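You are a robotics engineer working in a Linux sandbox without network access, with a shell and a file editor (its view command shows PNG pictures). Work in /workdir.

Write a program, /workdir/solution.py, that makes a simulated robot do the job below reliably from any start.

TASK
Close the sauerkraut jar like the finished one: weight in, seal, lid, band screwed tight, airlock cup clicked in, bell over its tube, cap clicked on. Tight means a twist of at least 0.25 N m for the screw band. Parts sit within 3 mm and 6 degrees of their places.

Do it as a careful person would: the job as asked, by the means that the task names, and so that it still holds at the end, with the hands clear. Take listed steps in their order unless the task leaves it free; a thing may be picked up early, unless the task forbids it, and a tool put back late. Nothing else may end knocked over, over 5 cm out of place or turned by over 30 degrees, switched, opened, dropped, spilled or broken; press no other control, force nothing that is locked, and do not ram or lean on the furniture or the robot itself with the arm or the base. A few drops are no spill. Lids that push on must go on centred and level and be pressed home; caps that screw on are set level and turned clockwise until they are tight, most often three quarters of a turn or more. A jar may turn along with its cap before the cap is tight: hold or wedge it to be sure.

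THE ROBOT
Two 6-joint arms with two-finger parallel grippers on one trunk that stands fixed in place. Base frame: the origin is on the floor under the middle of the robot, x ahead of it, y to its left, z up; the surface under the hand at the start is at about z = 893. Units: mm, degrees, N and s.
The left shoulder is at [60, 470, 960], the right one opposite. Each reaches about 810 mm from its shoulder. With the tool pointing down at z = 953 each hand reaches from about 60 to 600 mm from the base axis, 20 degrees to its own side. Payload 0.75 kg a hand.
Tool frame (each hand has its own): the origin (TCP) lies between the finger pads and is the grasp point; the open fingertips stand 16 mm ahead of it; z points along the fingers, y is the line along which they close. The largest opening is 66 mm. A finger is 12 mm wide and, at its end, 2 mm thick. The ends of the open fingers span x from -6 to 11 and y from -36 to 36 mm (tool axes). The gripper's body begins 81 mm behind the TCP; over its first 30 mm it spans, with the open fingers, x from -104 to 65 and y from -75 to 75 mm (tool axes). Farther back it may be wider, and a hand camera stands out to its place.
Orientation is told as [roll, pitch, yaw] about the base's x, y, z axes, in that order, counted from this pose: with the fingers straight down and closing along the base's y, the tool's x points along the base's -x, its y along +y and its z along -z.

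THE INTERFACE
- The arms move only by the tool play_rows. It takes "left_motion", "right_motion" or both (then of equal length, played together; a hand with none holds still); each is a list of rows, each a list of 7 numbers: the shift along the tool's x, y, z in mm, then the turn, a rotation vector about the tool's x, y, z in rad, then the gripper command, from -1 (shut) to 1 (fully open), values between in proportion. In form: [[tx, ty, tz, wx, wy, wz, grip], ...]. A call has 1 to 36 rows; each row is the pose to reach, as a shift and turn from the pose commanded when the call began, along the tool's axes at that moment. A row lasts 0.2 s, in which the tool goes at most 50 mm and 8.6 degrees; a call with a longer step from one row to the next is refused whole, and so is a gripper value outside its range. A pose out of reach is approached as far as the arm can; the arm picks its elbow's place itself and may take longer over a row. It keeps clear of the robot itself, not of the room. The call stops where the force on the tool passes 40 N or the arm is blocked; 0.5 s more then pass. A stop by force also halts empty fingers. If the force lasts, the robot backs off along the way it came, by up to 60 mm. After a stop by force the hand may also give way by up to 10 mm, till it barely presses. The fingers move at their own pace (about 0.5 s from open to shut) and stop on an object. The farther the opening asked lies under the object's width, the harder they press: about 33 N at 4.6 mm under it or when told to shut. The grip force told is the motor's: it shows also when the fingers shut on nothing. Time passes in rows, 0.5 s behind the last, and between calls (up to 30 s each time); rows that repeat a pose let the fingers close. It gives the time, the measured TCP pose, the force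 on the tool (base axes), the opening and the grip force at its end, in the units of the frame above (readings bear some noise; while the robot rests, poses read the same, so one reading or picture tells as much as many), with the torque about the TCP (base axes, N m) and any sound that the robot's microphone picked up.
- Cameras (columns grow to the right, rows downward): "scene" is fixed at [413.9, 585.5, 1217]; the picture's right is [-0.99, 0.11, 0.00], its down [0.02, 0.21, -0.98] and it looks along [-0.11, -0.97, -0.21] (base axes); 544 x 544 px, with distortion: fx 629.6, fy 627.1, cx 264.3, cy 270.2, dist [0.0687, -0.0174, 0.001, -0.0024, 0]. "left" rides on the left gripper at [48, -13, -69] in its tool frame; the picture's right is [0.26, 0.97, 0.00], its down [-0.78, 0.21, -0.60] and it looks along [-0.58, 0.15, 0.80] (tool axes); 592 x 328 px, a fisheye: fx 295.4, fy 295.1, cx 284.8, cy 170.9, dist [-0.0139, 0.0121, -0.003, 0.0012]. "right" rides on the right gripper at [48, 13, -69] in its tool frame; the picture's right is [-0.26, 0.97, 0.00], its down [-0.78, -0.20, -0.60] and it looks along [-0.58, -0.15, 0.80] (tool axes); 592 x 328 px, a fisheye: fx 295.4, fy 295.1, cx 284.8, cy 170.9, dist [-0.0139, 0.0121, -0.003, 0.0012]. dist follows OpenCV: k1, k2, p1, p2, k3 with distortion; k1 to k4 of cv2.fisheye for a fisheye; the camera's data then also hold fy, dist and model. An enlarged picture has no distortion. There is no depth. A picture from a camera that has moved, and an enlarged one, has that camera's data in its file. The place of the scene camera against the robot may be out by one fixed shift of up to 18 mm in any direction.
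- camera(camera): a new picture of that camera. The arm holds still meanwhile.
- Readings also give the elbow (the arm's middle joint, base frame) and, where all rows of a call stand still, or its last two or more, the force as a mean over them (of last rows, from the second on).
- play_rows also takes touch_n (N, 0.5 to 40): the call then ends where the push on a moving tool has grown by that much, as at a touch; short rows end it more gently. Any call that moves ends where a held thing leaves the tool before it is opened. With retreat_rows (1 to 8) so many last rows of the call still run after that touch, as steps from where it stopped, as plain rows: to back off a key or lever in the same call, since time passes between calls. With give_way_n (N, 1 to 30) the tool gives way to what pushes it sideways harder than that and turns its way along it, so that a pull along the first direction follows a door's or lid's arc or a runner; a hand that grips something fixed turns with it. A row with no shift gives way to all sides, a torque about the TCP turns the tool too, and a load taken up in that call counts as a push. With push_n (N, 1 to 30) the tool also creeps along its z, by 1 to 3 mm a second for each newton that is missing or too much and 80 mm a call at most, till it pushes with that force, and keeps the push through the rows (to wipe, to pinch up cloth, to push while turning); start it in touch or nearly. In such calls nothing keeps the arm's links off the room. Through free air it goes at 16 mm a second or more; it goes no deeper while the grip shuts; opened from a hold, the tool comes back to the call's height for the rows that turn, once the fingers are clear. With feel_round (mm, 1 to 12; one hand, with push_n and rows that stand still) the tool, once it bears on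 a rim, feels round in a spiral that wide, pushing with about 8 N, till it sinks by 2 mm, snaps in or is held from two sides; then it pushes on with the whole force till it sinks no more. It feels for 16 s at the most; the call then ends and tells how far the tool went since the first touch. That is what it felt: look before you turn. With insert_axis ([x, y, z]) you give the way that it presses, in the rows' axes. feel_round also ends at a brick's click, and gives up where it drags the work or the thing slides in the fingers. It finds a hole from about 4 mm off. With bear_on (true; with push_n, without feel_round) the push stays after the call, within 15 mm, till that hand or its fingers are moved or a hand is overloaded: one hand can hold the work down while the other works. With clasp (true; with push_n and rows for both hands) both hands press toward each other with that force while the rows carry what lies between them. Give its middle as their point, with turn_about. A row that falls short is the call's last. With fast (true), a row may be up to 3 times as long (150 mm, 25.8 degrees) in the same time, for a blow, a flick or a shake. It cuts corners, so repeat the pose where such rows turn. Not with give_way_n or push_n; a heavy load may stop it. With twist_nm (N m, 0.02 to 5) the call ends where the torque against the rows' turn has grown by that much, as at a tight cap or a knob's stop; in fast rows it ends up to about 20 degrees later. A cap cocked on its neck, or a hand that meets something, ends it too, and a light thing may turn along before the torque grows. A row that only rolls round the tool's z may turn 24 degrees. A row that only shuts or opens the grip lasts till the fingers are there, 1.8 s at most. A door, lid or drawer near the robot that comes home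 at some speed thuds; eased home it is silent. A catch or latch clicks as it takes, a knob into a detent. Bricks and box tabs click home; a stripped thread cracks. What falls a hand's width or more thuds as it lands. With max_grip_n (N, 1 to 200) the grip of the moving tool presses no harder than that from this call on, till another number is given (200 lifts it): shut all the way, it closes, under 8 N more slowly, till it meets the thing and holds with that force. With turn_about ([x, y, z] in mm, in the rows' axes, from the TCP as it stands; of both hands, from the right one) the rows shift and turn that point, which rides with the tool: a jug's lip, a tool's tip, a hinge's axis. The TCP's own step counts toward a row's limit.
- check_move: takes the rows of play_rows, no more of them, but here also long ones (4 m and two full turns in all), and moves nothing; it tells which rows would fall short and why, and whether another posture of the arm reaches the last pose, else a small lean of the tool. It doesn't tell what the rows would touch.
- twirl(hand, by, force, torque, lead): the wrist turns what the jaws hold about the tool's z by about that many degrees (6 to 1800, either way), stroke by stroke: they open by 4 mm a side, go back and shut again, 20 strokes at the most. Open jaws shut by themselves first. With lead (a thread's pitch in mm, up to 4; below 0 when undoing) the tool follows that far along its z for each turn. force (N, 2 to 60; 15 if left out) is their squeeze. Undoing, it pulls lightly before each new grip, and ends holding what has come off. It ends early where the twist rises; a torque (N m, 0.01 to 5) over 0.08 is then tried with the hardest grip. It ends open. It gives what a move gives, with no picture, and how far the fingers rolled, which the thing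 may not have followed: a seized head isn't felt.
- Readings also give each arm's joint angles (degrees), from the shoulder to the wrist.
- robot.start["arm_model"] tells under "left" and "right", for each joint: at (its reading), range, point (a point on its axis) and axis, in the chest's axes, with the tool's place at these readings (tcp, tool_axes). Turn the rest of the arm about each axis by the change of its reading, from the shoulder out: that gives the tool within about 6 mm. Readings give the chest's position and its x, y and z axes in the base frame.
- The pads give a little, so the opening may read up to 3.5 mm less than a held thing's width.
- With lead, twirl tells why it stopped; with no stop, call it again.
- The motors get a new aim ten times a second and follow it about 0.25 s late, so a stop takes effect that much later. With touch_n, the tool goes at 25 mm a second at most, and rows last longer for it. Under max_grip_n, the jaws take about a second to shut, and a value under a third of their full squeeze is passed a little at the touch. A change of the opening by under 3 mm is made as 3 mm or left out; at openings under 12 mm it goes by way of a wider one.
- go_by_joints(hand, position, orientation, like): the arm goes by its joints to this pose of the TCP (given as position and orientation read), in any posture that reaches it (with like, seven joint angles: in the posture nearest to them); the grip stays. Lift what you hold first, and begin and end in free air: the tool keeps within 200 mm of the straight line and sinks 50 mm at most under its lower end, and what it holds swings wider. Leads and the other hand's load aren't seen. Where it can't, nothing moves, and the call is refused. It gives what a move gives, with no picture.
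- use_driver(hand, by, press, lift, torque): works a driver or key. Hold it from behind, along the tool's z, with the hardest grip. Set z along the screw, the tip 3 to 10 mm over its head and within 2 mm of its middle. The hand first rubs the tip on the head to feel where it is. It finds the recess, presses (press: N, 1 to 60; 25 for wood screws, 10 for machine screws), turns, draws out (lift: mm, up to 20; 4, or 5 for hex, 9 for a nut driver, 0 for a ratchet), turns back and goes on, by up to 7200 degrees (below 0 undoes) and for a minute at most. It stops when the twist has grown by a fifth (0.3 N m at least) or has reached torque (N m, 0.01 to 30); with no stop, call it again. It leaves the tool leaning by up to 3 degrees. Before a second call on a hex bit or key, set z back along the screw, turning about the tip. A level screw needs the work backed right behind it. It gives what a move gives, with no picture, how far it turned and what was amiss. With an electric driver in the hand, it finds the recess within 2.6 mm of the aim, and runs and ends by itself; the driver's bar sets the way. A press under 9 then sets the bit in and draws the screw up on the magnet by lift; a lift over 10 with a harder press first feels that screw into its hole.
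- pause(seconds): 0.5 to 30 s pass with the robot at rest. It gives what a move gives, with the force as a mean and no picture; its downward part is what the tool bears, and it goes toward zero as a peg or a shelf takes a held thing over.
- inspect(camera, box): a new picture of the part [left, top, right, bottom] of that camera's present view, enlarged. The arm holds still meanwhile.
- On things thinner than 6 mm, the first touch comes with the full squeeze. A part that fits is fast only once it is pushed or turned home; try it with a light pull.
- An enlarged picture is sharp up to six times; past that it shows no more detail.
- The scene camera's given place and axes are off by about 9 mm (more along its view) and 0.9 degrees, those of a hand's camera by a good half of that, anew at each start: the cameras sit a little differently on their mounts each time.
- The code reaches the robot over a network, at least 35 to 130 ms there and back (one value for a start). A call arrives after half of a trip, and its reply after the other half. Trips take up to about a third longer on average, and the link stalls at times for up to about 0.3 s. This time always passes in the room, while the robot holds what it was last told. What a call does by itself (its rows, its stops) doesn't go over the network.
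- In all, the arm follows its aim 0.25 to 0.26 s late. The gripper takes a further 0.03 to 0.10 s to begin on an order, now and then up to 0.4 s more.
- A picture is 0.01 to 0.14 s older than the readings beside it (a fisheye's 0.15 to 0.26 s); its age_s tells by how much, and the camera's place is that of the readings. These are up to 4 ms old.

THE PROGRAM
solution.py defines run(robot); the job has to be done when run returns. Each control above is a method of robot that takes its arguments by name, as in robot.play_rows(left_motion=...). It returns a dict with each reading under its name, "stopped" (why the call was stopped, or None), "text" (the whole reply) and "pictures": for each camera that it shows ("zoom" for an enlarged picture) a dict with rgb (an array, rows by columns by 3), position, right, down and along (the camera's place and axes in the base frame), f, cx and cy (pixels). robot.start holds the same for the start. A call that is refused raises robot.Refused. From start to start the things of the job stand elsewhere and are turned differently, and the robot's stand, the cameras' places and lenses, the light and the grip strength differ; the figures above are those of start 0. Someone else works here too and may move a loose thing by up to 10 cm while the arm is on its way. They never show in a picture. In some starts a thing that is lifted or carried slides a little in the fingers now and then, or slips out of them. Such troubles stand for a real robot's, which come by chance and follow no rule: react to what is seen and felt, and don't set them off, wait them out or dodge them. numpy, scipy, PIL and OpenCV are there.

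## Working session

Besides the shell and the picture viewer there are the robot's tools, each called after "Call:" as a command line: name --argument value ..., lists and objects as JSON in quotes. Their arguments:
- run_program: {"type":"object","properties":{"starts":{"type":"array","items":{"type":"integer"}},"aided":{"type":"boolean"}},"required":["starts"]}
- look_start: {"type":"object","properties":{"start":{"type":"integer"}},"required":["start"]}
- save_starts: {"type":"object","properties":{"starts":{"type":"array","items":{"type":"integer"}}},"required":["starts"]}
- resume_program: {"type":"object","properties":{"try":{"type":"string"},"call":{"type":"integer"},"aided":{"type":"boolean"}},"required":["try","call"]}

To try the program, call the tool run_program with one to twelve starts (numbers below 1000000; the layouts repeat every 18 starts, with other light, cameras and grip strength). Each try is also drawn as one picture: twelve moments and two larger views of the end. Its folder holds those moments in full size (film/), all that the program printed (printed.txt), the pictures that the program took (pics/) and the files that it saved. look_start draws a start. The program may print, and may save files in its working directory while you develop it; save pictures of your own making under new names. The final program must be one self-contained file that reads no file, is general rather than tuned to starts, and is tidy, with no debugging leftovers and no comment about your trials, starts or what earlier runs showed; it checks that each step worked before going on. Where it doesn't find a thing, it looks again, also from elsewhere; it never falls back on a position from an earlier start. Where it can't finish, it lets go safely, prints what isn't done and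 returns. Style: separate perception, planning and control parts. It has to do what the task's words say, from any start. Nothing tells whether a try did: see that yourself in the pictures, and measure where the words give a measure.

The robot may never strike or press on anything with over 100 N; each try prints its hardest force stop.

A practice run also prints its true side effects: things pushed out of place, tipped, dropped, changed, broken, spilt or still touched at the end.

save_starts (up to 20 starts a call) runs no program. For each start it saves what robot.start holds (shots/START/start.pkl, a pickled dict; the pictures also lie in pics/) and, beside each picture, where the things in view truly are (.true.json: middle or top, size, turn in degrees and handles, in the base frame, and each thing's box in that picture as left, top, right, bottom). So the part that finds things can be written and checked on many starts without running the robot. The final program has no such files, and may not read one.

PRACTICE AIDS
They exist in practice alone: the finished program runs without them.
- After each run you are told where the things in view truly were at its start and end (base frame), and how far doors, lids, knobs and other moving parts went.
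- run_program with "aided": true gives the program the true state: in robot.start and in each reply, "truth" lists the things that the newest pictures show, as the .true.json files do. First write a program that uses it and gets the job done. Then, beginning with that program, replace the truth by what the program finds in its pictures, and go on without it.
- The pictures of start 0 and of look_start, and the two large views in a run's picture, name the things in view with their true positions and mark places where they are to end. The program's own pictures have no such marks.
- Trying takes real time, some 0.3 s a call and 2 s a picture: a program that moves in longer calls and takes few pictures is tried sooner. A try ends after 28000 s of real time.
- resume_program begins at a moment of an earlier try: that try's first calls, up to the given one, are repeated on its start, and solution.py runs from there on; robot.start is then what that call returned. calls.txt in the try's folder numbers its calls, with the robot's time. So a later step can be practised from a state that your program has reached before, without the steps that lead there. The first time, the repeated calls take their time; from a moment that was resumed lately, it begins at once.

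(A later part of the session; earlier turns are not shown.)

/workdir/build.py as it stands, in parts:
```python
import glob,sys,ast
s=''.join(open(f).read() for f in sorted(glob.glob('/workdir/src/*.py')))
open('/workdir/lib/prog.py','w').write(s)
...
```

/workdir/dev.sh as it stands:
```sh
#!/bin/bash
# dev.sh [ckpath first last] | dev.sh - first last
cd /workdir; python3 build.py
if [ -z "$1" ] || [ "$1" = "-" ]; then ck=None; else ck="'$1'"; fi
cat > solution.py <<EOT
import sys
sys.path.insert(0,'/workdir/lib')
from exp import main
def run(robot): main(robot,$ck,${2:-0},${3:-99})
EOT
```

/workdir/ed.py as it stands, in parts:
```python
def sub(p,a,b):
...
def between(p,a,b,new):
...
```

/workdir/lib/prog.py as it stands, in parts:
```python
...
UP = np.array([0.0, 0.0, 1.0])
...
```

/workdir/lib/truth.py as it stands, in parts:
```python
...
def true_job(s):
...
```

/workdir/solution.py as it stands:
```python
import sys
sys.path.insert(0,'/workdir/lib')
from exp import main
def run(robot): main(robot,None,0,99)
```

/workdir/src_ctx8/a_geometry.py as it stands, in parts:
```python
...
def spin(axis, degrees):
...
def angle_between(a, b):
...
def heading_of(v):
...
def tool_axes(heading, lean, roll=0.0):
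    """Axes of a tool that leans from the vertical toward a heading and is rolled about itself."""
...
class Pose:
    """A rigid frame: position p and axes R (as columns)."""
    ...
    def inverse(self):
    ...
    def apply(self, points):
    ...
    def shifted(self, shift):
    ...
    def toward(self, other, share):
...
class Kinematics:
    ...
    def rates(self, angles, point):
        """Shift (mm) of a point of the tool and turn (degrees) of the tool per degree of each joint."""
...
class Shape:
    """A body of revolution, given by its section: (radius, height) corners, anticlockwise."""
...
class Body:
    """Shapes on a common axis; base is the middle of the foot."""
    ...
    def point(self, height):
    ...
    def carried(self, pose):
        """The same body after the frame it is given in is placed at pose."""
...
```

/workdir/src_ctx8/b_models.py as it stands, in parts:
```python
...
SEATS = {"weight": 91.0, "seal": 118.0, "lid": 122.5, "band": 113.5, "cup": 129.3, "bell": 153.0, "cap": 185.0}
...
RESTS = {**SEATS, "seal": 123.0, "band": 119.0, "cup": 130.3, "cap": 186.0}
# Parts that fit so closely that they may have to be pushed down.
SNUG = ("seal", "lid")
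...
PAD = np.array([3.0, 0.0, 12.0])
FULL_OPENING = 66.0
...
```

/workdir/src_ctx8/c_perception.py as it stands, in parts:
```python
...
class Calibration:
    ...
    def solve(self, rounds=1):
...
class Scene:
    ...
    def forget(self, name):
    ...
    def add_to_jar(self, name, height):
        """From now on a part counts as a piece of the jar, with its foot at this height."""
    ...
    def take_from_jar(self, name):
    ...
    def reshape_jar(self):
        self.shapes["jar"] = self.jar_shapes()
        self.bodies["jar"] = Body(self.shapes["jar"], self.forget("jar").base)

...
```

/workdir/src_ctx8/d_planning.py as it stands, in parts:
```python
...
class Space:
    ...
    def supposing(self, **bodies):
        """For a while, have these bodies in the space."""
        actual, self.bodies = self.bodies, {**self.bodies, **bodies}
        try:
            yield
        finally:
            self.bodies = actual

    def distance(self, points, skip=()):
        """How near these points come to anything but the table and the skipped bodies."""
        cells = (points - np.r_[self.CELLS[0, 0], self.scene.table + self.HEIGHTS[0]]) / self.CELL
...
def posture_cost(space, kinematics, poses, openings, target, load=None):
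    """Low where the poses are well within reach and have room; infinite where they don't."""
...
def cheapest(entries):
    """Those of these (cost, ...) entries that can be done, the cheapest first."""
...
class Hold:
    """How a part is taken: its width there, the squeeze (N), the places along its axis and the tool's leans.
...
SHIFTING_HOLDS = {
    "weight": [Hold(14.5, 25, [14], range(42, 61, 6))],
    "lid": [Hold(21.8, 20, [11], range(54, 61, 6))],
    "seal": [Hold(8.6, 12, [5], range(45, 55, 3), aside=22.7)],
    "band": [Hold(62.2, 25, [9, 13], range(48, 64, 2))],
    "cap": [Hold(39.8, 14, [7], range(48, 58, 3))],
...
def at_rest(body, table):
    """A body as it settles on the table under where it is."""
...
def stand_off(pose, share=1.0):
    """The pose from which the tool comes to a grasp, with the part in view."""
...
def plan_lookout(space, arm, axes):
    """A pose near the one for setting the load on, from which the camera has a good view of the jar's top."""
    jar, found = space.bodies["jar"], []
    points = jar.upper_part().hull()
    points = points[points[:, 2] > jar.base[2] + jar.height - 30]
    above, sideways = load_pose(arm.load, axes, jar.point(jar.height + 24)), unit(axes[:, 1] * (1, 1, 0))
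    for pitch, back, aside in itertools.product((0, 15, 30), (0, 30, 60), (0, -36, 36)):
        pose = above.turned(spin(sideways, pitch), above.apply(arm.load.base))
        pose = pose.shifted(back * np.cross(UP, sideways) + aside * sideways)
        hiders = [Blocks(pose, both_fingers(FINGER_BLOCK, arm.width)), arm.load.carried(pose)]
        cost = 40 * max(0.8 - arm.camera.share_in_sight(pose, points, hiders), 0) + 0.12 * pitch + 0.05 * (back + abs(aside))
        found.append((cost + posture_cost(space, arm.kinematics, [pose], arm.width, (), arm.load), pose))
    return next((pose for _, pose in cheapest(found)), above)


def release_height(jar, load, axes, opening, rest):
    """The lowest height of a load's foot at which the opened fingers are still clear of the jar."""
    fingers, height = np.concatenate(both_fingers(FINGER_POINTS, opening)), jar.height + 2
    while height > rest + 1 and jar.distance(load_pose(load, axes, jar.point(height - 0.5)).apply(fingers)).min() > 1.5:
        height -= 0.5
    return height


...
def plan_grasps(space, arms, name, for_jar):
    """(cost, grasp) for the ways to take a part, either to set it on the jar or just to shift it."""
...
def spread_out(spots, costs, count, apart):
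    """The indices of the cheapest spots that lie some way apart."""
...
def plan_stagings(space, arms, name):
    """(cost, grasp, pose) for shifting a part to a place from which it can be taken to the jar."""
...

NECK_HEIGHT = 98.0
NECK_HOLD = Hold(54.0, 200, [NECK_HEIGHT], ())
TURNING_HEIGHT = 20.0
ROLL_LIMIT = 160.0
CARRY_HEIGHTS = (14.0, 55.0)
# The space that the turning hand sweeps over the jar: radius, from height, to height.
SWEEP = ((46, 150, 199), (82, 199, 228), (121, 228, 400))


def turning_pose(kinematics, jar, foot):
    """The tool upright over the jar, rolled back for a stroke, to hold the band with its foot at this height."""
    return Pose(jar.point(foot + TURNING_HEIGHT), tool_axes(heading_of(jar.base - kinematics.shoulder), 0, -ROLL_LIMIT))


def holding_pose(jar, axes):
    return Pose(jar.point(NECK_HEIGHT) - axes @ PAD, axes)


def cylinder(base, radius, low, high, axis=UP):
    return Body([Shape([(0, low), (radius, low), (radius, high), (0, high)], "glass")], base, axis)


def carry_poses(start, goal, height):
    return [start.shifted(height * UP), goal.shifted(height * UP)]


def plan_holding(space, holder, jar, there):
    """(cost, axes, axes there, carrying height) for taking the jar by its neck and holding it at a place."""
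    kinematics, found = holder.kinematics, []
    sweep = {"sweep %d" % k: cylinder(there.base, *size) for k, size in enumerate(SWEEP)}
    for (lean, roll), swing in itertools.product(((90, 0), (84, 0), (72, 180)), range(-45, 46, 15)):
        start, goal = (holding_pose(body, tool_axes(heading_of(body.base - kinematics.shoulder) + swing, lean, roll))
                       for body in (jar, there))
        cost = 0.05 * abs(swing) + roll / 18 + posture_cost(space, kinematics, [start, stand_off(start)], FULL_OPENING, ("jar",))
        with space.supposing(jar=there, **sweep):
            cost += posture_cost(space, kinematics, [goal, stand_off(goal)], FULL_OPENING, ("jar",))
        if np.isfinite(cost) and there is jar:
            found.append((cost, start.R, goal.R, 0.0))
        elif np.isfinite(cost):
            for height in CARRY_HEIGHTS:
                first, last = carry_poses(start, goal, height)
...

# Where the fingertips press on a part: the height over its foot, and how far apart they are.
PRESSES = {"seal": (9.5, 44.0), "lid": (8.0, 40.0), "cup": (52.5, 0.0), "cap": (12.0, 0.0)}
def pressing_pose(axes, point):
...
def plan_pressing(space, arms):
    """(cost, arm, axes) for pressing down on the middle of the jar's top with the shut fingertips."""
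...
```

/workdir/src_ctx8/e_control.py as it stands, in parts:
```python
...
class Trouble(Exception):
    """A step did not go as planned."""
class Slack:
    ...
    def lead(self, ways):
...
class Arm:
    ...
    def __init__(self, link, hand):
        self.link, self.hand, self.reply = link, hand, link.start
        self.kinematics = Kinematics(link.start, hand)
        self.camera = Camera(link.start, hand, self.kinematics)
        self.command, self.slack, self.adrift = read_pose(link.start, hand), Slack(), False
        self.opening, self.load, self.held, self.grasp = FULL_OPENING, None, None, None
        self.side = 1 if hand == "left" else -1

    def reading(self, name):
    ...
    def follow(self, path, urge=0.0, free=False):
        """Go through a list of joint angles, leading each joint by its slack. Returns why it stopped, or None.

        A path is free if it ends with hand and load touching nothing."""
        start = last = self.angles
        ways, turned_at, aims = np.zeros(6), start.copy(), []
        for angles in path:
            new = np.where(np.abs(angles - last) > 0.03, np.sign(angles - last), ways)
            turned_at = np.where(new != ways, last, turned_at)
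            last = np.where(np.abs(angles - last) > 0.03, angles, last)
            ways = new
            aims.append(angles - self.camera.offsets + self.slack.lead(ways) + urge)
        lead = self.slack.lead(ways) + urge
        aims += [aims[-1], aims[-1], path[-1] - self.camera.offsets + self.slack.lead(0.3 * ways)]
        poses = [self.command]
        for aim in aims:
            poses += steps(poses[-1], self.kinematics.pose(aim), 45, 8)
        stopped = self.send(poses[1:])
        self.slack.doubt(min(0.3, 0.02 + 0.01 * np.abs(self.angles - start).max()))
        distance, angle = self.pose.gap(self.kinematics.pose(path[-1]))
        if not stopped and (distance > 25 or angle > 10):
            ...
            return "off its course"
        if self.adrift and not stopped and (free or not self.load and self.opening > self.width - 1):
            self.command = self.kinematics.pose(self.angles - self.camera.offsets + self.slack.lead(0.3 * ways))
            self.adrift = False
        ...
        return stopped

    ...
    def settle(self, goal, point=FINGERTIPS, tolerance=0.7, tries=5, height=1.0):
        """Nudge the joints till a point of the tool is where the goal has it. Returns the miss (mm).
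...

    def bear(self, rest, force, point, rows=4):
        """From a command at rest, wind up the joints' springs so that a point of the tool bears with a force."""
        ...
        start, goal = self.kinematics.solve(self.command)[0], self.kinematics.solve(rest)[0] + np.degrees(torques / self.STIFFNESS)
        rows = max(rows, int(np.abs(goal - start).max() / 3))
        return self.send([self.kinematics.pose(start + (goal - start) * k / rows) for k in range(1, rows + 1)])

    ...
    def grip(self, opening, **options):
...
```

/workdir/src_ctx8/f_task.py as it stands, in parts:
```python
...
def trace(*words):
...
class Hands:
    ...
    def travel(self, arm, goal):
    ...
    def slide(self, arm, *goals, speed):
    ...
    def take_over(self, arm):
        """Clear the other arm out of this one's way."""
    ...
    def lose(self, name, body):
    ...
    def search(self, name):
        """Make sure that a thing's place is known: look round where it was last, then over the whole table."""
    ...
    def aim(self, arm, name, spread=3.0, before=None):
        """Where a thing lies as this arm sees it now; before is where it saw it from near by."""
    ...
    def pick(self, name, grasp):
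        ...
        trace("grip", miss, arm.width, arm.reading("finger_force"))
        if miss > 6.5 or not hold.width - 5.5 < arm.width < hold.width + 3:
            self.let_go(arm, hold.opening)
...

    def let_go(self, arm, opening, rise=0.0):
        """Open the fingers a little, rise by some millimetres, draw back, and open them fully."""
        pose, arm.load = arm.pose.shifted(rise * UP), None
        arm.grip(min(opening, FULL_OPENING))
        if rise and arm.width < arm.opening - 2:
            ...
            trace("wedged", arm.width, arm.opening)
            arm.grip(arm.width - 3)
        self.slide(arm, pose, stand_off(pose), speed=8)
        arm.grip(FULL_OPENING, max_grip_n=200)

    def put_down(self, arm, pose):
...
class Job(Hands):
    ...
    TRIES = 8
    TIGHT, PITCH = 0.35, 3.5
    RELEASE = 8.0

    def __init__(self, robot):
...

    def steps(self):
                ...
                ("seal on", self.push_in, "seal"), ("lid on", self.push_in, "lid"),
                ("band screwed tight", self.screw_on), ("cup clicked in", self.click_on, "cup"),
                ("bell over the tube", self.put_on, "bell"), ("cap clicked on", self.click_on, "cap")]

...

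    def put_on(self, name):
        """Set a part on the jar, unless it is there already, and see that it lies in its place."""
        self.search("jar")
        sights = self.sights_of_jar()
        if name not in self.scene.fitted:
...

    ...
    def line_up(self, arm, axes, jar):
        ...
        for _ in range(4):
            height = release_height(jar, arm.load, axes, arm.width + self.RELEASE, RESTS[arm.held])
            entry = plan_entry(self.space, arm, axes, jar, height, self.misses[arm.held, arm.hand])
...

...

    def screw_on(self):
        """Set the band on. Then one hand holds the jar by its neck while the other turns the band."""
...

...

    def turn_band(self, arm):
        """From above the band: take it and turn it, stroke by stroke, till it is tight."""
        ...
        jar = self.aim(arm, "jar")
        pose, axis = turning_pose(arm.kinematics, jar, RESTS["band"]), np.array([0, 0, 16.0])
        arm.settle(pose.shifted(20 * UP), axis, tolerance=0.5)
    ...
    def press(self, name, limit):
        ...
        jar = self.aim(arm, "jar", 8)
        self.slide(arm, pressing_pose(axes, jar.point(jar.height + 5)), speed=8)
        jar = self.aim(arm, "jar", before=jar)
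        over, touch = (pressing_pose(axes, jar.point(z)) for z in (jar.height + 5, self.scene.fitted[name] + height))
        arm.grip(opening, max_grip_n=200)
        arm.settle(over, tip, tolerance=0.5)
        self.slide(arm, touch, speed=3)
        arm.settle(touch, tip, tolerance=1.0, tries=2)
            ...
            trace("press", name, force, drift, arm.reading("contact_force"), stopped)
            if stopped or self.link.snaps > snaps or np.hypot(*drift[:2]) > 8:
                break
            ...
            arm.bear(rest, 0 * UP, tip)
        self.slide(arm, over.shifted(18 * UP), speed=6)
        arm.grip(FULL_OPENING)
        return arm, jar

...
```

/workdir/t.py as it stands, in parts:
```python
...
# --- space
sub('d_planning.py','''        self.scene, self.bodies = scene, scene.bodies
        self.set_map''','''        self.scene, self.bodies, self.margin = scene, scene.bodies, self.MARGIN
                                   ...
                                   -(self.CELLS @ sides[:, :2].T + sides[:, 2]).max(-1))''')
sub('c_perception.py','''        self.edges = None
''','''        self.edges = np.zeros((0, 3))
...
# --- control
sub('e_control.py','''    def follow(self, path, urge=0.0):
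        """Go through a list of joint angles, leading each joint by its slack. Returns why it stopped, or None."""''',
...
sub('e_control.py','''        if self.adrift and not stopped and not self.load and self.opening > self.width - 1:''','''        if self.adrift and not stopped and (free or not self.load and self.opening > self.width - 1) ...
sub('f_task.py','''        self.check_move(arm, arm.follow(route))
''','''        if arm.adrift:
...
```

```bash
cd /workdir; cat > /tmp/e1.py <<'EOF'
import sys; sys.path.insert(0,'/workdir')
from ed import *
# ---- planning
between('d_planning.py','NECK_HEIGHT = 98.0','# Where the fingertips press on a part','''NECK_HEIGHT = 98.0
NECK_HOLD = Hold(54.0, 200, [NECK_HEIGHT], ())
# Leans and rolls of a hand that takes the jar by its neck: those that fit under a band, and steeper ones.
SIDE_GRIPS, STEEP_GRIPS = ((90, 0), (84, 0), (72, 180)), ((72, 0), (60, 0))
TURNING_HEIGHT = 20.0
ROLL_LIMIT = 160.0
CARRY_HEIGHTS = (14.0, 55.0)
# The space that the turning hand sweeps over the jar: radius, from height, to height.
SWEEP = ((46, 150, 199), (82, 199, 228), (121, 228, 400))


def turning_pose(kinematics, jar, foot):
    """The tool upright over the jar, rolled back for a stroke, to hold the band with its foot at this height."""
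    return Pose(jar.point(foot + TURNING_HEIGHT), tool_axes(heading_of(jar.base - kinematics.shoulder), 0, -ROLL_LIMIT))


def turning_cost(kinematics, jar):
    """The turning hand has to stand upright over the jar, which it can do only near its own shoulder."""
    ease = kinematics.ease(turning_pose(kinematics, jar, RESTS["band"] + 35))
    return max(9 - ease, 0) if ease > 2 else np.inf


def holding_pose(jar, axes):
    return Pose(jar.point(NECK_HEIGHT) - axes @ PAD, axes)


def cylinder(base, radius, low, high, axis=UP):
    return Body([Shape([(0, low), (radius, low), (radius, high), (0, high)], "glass")], base, axis)


def plan_neck_grips(space, kinematics, grips):
    """(cost, pose) for taking the jar by its neck."""
    jar, found = space.bodies["jar"], []
    for (lean, roll), swing in itertools.product(grips, range(-45, 46, 15)):
        pose = holding_pose(jar, tool_axes(heading_of(jar.base - kinematics.shoulder) + swing, lean, roll))
        cost = posture_cost(space, kinematics, [pose, stand_off(pose)], FULL_OPENING, ("jar",))
        found.append((cost + 0.05 * abs(swing) + 0.1 * (90 - lean) + roll / 12, pose))
    return cheapest(found)


def plan_screwing(space, arms):
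    """(cost, turner, holder, the holder's axes) for screwing the band on with the jar where it stands."""
    jar, found = space.bodies["jar"], []
    with space.supposing(**{"sweep %d" % k: cylinder(jar.base, *size) for k, size in enumerate(SWEEP)}):
        for turner, holder in (arms, arms[::-1]):
            turning = turning_cost(turner.kinematics, jar)
            if np.isfinite(turning):
                found += [(turning + cost, turner, holder, pose.R) for cost, pose in plan_neck_grips(space, holder.kinematics, SIDE_GRIPS)]
    return cheapest(found)


def plan_carrying(space, takings, there):
    """(cost, arm, axes, goal, height) for carrying the jar to a place, after one of these (cost, arm, pose) takings."""
    jar, found = space.bodies["jar"], []
    for (cost, arm, start), height in itertools.product(takings, CARRY_HEIGHTS):
        shoulder, load = arm.kinematics.shoulder, jar.carried(start.inverse())
        goal = holding_pose(there, spin(UP, heading_of(there.base - shoulder) - heading_of(jar.base - shoulder)) @ start.R)
        way = [start.toward(goal, share).shifted(height * UP) for share in np.linspace(0, 1, 9)]
        with space.supposing(jar=cylinder(-UP, 1, 0, 1)):
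            cost += posture_cost(space, arm.kinematics, [goal, stand_off(goal)], FULL_OPENING, ("jar",))
            if np.isfinite(cost):
                cost += posture_cost(space, arm.kinematics, way, NECK_HOLD.width, ("jar",), load)
        found.append((cost + 0.4 * height, arm, start.R, goal, height))
    return cheapest(found)


def plan_jar_move(space, arms):
    """(arm, axes, goal, height) for carrying the jar to a better place for screwing the band on; None if there is none."""
    jar, banded, found = space.bodies["jar"], "band" in space.scene.fitted, []
    staying = next((cost for cost, *_ in plan_screwing(space, arms)), np.inf) - 20 * banded
    takings = [(cost, arm, pose) for arm in arms
               for cost, pose in plan_neck_grips(space, arm.kinematics, SIDE_GRIPS + (() if banded else STEEP_GRIPS))[:3]]
    spots, room = space.spots(jar.radius + 10, ("jar",))
    for turner in arms:
        costs = 8 + 0.08 * np.linalg.norm(spots - jar.base, axis=1) + 0.3 * np.maximum(65 - room, 0)
        ranks = costs + [turning_cost(turner.kinematics, Body(jar.shapes, spot)) for spot in spots]
        for k in spread_out(spots, ranks, 6, 22):
            there = Body(jar.shapes, spots[k])
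            with space.supposing(jar=there):
                cost = costs[k] + next((cost for cost, *_ in plan_screwing(space, arms)), np.inf)
            if cost < staying:
                found += [(cost + 0.5 * carrying, there, move) for carrying, *move in plan_carrying(space, takings, there)[:1]]
    found = [(cost + hindrance(space, arms, there), move) for cost, there, move in cheapest(found)[:3]]
    return next((move for cost, move in cheapest(found) if cost < staying), None)


def hindrance(space, arms, jar):
    """What it costs to get the band onto the jar if that stands at this place."""
    with space.supposing(jar=jar):
        grasps = plan_grasps(space, arms, "band", True) if "band" in space.bodies else [(0,)]
    return min(grasps[0][0], 40) / 2 if grasps else 20


''')
# ---- models
sub('b_models.py','''# Parts that fit so closely''','''# The weight is let go this far over its seat, where the fingers still have room to open in the jar's neck.
DROPS = {"weight": 6.0}
# Parts that fit so closely''')
sub('d_planning.py','''def release_height(jar, load, axes, opening, rest):''','''def release_height(jar, load, axes, opening, name):''')
sub('d_planning.py','''jar.height + 2
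    while height > rest + 1 and''','''jar.height + 2
    lowest = RESTS[name] + DROPS.get(name, 0) + 1
    while height > lowest and''')
sub('f_task.py','arm.width + self.RELEASE, RESTS[arm.held])','arm.width + self.RELEASE, arm.held)')
# ---- control
sub('e_control.py','''        self.side = 1 if hand == "left" else -1
''','''        self.side, self.burden = 1 if hand == "left" else -1, 0.0
''')
sub('e_control.py','''        ways, turned_at, aims = np.zeros(6), start.copy(), []
''','''        ways, turned_at, aims = np.zeros(6), start.copy(), []
        offsets = self.camera.offsets - self.wind_up(self.burden * UP, PAD)
''')
sub('e_control.py','aims.append(angles - self.camera.offsets + self.slack.lead(ways) + urge)','aims.append(angles - offsets + self.slack.lead(ways) + urge)')
sub('e_control.py','path[-1] - self.camera.offsets + self.slack.lead(0.3 * ways)]','path[-1] - offsets + self.slack.lead(0.3 * ways)]')
sub('e_control.py','self.kinematics.pose(self.angles - self.camera.offsets + self.slack.lead(0.3 * ways))','self.kinematics.pose(self.angles - offsets + self.slack.lead(0.3 * ways))')
between('e_control.py','    def bear(self, rest','        rows = max(rows','''    def wind_up(self, force, point):
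        """How far (degrees) the joints' springs have to be wound up for a point of the tool to bear with a force."""
        torques = np.degrees(self.kinematics.rates(self.angles, point)[:3].T @ force) / 1000
        return np.degrees(torques / self.STIFFNESS)

    def bear(self, rest, force, point, rows=4):
        """From a command at rest, have a point of the tool bear with a force."""
        start, goal = self.kinematics.solve(self.command)[0], self.kinematics.solve(rest)[0] + self.wind_up(force, point)
''')
# ---- task
sub('f_task.py','''        if miss > 6.5 or not hold.width''','''        if miss > (14 if hold in SHIFTING_HOLDS.get(name, ()) else 6.5) or not hold.width''')
sub('f_task.py','''            arm.grip(arm.width - 3)
''','''            arm.grip(arm.width - 3)
            self.slide(arm, pose, speed=4)
            arm.grip(opening)
''')
sub('f_task.py','''        """Open the fingers a little, rise by some millimetres, draw back, and open them fully."""''',
'''        """Open the fingers a little, rise by some millimetres, draw back, and open them fully.

        Fingers that wedge in an opening are eased off and opened again higher up."""''')
sub('f_task.py','''    TIGHT, PITCH = 0.35, 3.5
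    RELEASE = 8.0
''','''    TIGHT, PITCH = 0.35, 3.5  # N m, mm
    JAR_WEIGHT = 5.0  # N
    RELEASE = 8.0  # mm by which the fingers open to let a part go
''')
sub('f_task.py','''                ("band screwed tight", self.screw_on), ("cup clicked in", self.click_on, "cup"),
                ("bell over the tube", self.put_on, "bell"), ("cap clicked on", self.click_on, "cap")]''',
'''                ("jar within reach of both hands", self.bring_jar_near), ("band screwed tight", self.screw_on),
                ("cup clicked in", self.click_on, "cup"), ("bell over the tube", self.put_on, "bell"),
                ("cap clicked on", self.click_on, "cap")]''')
sub('f_task.py','''    def put_on(self, name):
        """Set a part on the jar, unless it is there already, and see that it lies in its place."""
        self.search("jar")
''','''    def find_jar(self, name):
        """Make sure that the jar's place is known. If it can't be found with this part on it, the part has come off."""
        try:
            self.search("jar")
        except Trouble:
            if name not in self.scene.fitted:
                raise
            self.scene.take_from_jar(name)
            self.last_seen[name], self.screwed = self.last_seen["jar"], 0.0
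            self.search("jar")

    def put_on(self, name):
        """Set a part on the jar, unless it is there already, and see that it lies in its place."""
        self.find_jar(name)
''')
sub('c_perception.py','''        self.bodies["jar"] = Body(self.shapes["jar"], self.forget("jar").base)''','''        if "jar" in self.bodies:
            self.bodies["jar"] = Body(self.shapes["jar"], self.forget("jar").base)''')
between('f_task.py','    def screw_on(self):','    def turn_band(self','''    def bring_jar_near(self):
        """If need be, carry the jar low over the table to where one hand can hold it and the other stand upright over it."""
        self.search("jar")
        move = plan_jar_move(self.space, self.arms)
        if move:
            arm, axes, goal, height = move
            trace("moving jar", arm.hand, angle_between(axes[:, 2], -UP), goal.apply(PAD) - self.bodies["jar"].point(NECK_HEIGHT), height)
            with self.holding_jar(arm, axes) as jar:
                self.carry_jar(arm, jar, goal, height)
            self.aim(arm, "jar", 8)

    @contextlib.contextmanager
    def holding_jar(self, arm, axes):
        """For a while, hold the jar by its neck; gives the jar as the arm saw it."""
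        self.take_over(arm)
        self.travel(arm, stand_off(holding_pose(self.bodies["jar"], axes)))
        jar = self.aim(arm, "jar", 8)
        pose = holding_pose(jar, axes)
        try:
            arm.settle(stand_off(pose), PAD, tolerance=2.0, tries=2)
            self.slide(arm, pose, speed=8)
            arm.settle(pose, PAD, tolerance=1.0)
            arm.grip(0, max_grip_n=NECK_HOLD.squeeze)
            trace("neck", arm.width, arm.reading("finger_force"), arm.pose.apply(PAD) - pose.apply(PAD))
            if abs(arm.width - NECK_HOLD.width + 1) > 3.5:
                raise Trouble("the fingers did not get hold of the jar")
            yield jar
        finally:
            self.let_go(arm, FULL_OPENING)

    def carry_jar(self, arm, jar, goal, height):
        """Lift the held jar a little, carry it, and leave it standing in the fingers."""
        start, arm.burden = arm.pose, self.JAR_WEIGHT
        self.lose("jar", jar)
        try:
            self.slide(arm, start.shifted(height * UP), speed=4)
            arm.settle(start.shifted(height * UP), PAD, tolerance=4.0, tries=3)
            self.slide(arm, goal.shifted(height * UP), speed=12)
            self.slide(arm, goal, speed=3)
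        finally:
            arm.burden = 0.0
            arm.slide(arm.pose.shifted((start.p - arm.pose.p)[2] * UP), speed=3)
        self.bodies["jar"] = at_rest(jar.carried(arm.pose @ start.inverse()), self.scene.table)

    def screw_on(self):
        """Set the band on. Then one hand holds the jar by its neck while the other turns the band."""
        if self.screwed < 90:
            self.put_on("band")
        self.bring_jar_near()
        plans = plan_screwing(self.space, self.arms)
        if not plans:
            raise Trouble("there is no place to screw the band on")
        _, turner, holder, axes = plans[0]
        trace("screwing", plans[0][0], turner.hand, angle_between(axes[:, 2], -UP))
        with self.holding_jar(holder, axes):
            with self.space.supposing(holder=cylinder(holder.pose.p, 110, 90, 300, -axes[:, 2])):
                self.travel(turner, turning_pose(turner.kinematics, self.bodies["jar"], RESTS["band"] + 35))
            self.turn_band(turner)
        self.scene.add_to_jar("band", SEATS["band"])

''')
sub('f_task.py','''        finally:
            arm.grip(FULL_OPENING, max_grip_n=200)
            arm.slide(arm.pose.shifted(35 * UP), speed=8)
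''','''        finally:
            self.scene.add_to_jar("band", max(RESTS["band"] - self.PITCH * self.screwed / 360, SEATS["band"]))
            arm.grip(FULL_OPENING, max_grip_n=200)
            arm.slide(arm.pose.shifted(35 * UP), speed=8)
''')
sub('f_task.py','''turning_pose(arm.kinematics, jar, RESTS["band"]), np.array''','''turning_pose(arm.kinematics, jar, self.scene.fitted["band"]), np.array''')
sub('f_task.py','''        self.slide(arm, pressing_pose(axes, jar.point(jar.height + 5)), speed=8)
        jar = self.aim(arm, "jar", before=jar)
        over, touch = (pressing_pose(axes, jar.point(z)) for z in (jar.height + 5, self.scene.fitted[name] + height))
        arm.grip(opening, max_grip_n=200)
        arm.settle(over, tip, tolerance=0.5)
''','''        self.slide(arm, pressing_pose(axes, jar.point(jar.height + 7)), speed=8)
        jar = self.aim(arm, "jar", before=jar)
        over, touch = (pressing_pose(axes, jar.point(z)) for z in (jar.height + 7, self.scene.fitted[name] + height))
        arm.settle(over, tip, tolerance=0.5)
        arm.grip(opening, max_grip_n=12)
        if arm.width > opening + 10:
            self.let_go(arm, FULL_OPENING)
            raise Trouble("the fingers did not shut over the %s" % name)
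''')
sub('f_task.py','np.hypot(*drift[:2]) > 8:','np.hypot(*drift[:2]) > 6.5:')
sub('f_task.py','''        self.slide(arm, over.shifted(18 * UP), speed=6)
        arm.grip(FULL_OPENING)
''','''        self.slide(arm, over.shifted(16 * UP), speed=6)
        arm.grip(FULL_OPENING, max_grip_n=200)
''')
EOF
python3 /tmp/e1.py; python3 build.py
cat > t_plan.py <<'EOF'
import sys,time; sys.path.insert(0,'lib')
from truth import *
def d(c,g,b):
    p=g.pose(b); return '%s%.0f/l%.0f%s'%(g.arm.hand[0].upper(),c,angle_between(p.R[:,2],-UP),'' if p.R[2,0]<.01 else 'f')
for s in map(int,sys.argv[1:]):
    J=true_job(s); sp=J.space; out=[]; t=time.time()
    for n in SEATS:
        if n=='band':
            t1=time.time(); M=plan_jar_move(sp,J.arms)
            if M:
                a,ax,goal,h=M; jar=J.bodies['jar']; there=Body(jar.shapes,goal.apply(PAD)-NECK_HEIGHT*UP)
                out.append('MOVE:%s l%.0f %.0f h%.0f'%(a.hand[0].upper(),angle_between(ax[:,2],-UP),np.linalg.norm(there.base-jar.base),h)); J.bodies['jar']=there
            out.append('(%.0fs)'%(time.time()-t1))
        b=J.bodies[n]; G=plan_grasps(sp,J.arms,n,True); o=n+':'+(d(*G[0],b) if G else '-')
        if not G or G[0][0]>32:
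            Q=plan_stagings(sp,J.arms,n); o+='[%s]'%(d(*Q[0][:2],b)+' w%.0f'%Q[0][1].hold.width if Q else 'NONE')
        out.append(o); J.scene.add_to_jar(n,RESTS[n])
        if n=='band':
            if plan_jar_move(sp,J.arms): out.append('MOVE AGAIN')
            P=plan_screwing(sp,J.arms)
            if P: c,tu,ho,a=P[0]; out.append('SCREW:%s%.0f l%.0f'%(tu.hand[0].upper(),c,angle_between(a[:,2],-UP)))
            else: out.append('SCREW:NONE')
        if n=='cup': P=plan_pressing(sp,J.arms); out.append('press l%.0f'%angle_between(P[0][2][:,2],-UP) if P else 'press NONE')
    print(s,*out,'%.0fs'%(time.time()-t),flush=True)
EOF
(python3 t_plan.py 0 1 2 3 4 5 6 7 8 > /tmp/p1.txt 2>&1 &) ; python3 t_plan.py 9 10 11 12 13 14 15 16 17 > /tmp/p2.txt 2>&1; sleep 45; cat /tmp/p1.txt /tmp/p2.txt
```

```text
0 weight:R4/l18 seal:R4/l18 lid:R9/l18 MOVE:R l84 128 h14 (7s) band:R8/l24 SCREW:R16 l90 cup:-[R24/l29f w34] press l12 bell:R21/l48 cap:R9/l30 23s
1 weight:L9/l30 seal:R6/l24 lid:R9/l30 MOVE:R l90 92 h14 (8s) band:L5/l12 SCREW:L16 l90 cup:L9/l29f press l15 bell:R15/l36 cap:R10/l36 22s
2 weight:L6/l18 seal:L8/l30 lid:-[R72/l60 w22] MOVE:L l84 29 h14 (6s) band:L9/l30 SCREW:L18 l90 cup:L3/l0 press l18 bell:L6/l24 cap:L17/l36 21s
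3 weight:L3/l6 seal:L2/l6 lid:L6/l24 (1s) band:L5/l18 SCREW:L17 l90 cup:-[L12/l25 w10] press l15 bell:L14/l42 cap:L16/l42 16s
4 weight:L4/l12 seal:L3/l12 lid:L9/l30 MOVE:L l84 40 h14 (7s) band:L5/l12 SCREW:L16 l90 cup:-[L48/l12 w34] press l15 bell:L8/l24 cap:R40/l48[R19/l24 w40] 26s
5 weight:R9/l36 seal:L9/l30 lid:L10/l36 MOVE:R l90 110 h14 (8s) band:L6/l18 SCREW:L16 l90 cup:L28/l24 press l15 bell:R15/l48 cap:R12/l42 21s
6 weight:R6/l18 seal:R8/l18 lid:R4/l18 MOVE:R l84 55 h14 (5s) band:-[L119/l58 w62] SCREW:R16 l90 cup:-[L21/l24f w10] press l15 bell:R10/l24 cap:R7/l24 28s
7 weight:L10/l30 seal:L4/l18 lid:L4/l18 MOVE:L l84 52 h14 (8s) band:L5/l18 SCREW:L17 l90 cup:L23/l24 press l18 bell:L6/l24 cap:L15/l36 21s
8 weight:L4/l18 seal:L14/l42 lid:L5/l18 MOVE:L l84 60 h14 (8s) band:L4/l12 SCREW:L16 l90 cup:L28/l24 press l15 bell:L6/l24 cap:L12/l42 19s
9 weight:L4/l18 seal:L10/l30 lid:L5/l18 MOVE:L l84 47 h14 (7s) band:L4/l12 SCREW:L17 l90 cup:L17/l24 press l15 bell:L6/l24 cap:L23/l42 20s
10 weight:L4/l18 seal:R10/l30 lid:L12/l36 MOVE:R l90 42 h14 (7s) band:R8/l30 SCREW:L16 l90 cup:L4/l14f press l15 bell:L10/l30 cap:L11/l24 18s
11 weight:L4/l18 seal:L4/l12 lid:L4/l18 MOVE:R l90 37 h14 (8s) band:L4/l12 SCREW:L16 l90 cup:-[L43/l29f w10] press l15 bell:L9/l30 cap:R22/l48 24s
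12 weight:L9/l30 seal:L8/l30 lid:R11/l36 MOVE:R l90 95 h14 (8s) band:L8/l24 SCREW:L16 l90 cup:L6/l29f press l15 bell:R14/l48 cap:R14/l48 20s
13 weight:L14/l30 seal:L11/l24 lid:L4/l12 (0s) band:L5/l18 SCREW:L21 l90 cup:L7/l29f press l18 bell:L6/l24 cap:L51/l48[R20/l30 w40] 15s
14 weight:L5/l12 seal:L3/l12 lid:L16/l36 MOVE:R l90 29 h14 (10s) band:L3/l12 SCREW:L16 l90 cup:L25/l8 press l15 bell:L6/l24 cap:R24/l48 24s
15 weight:R16/l30 seal:R5/l18 lid:R7/l24 MOVE:R l84 50 h14 (7s) band:R7/l24 SCREW:R23 l90 cup:R5/l0 press l18 bell:R20/l42 cap:R6/l18 21s
16 weight:L9/l30 seal:L8/l30 lid:R17/l36 MOVE:L l90 107 h14 (8s) band:L12/l42 SCREW:R16 l90 cup:L3/l36f press l15 bell:R15/l48 cap:R13/l18 21s
17 weight:R12/l36 seal:L6/l24 lid:R11/l36 MOVE:L l90 116 h14 (4s) band:L18/l42 SCREW:R16 l90 cup:L3/l12f press l18 bell:-[R68/l60 w21] cap:L16/l48 20s
```

```bash
cd /workdir; ./dev.sh
```

```text
(no output)
```

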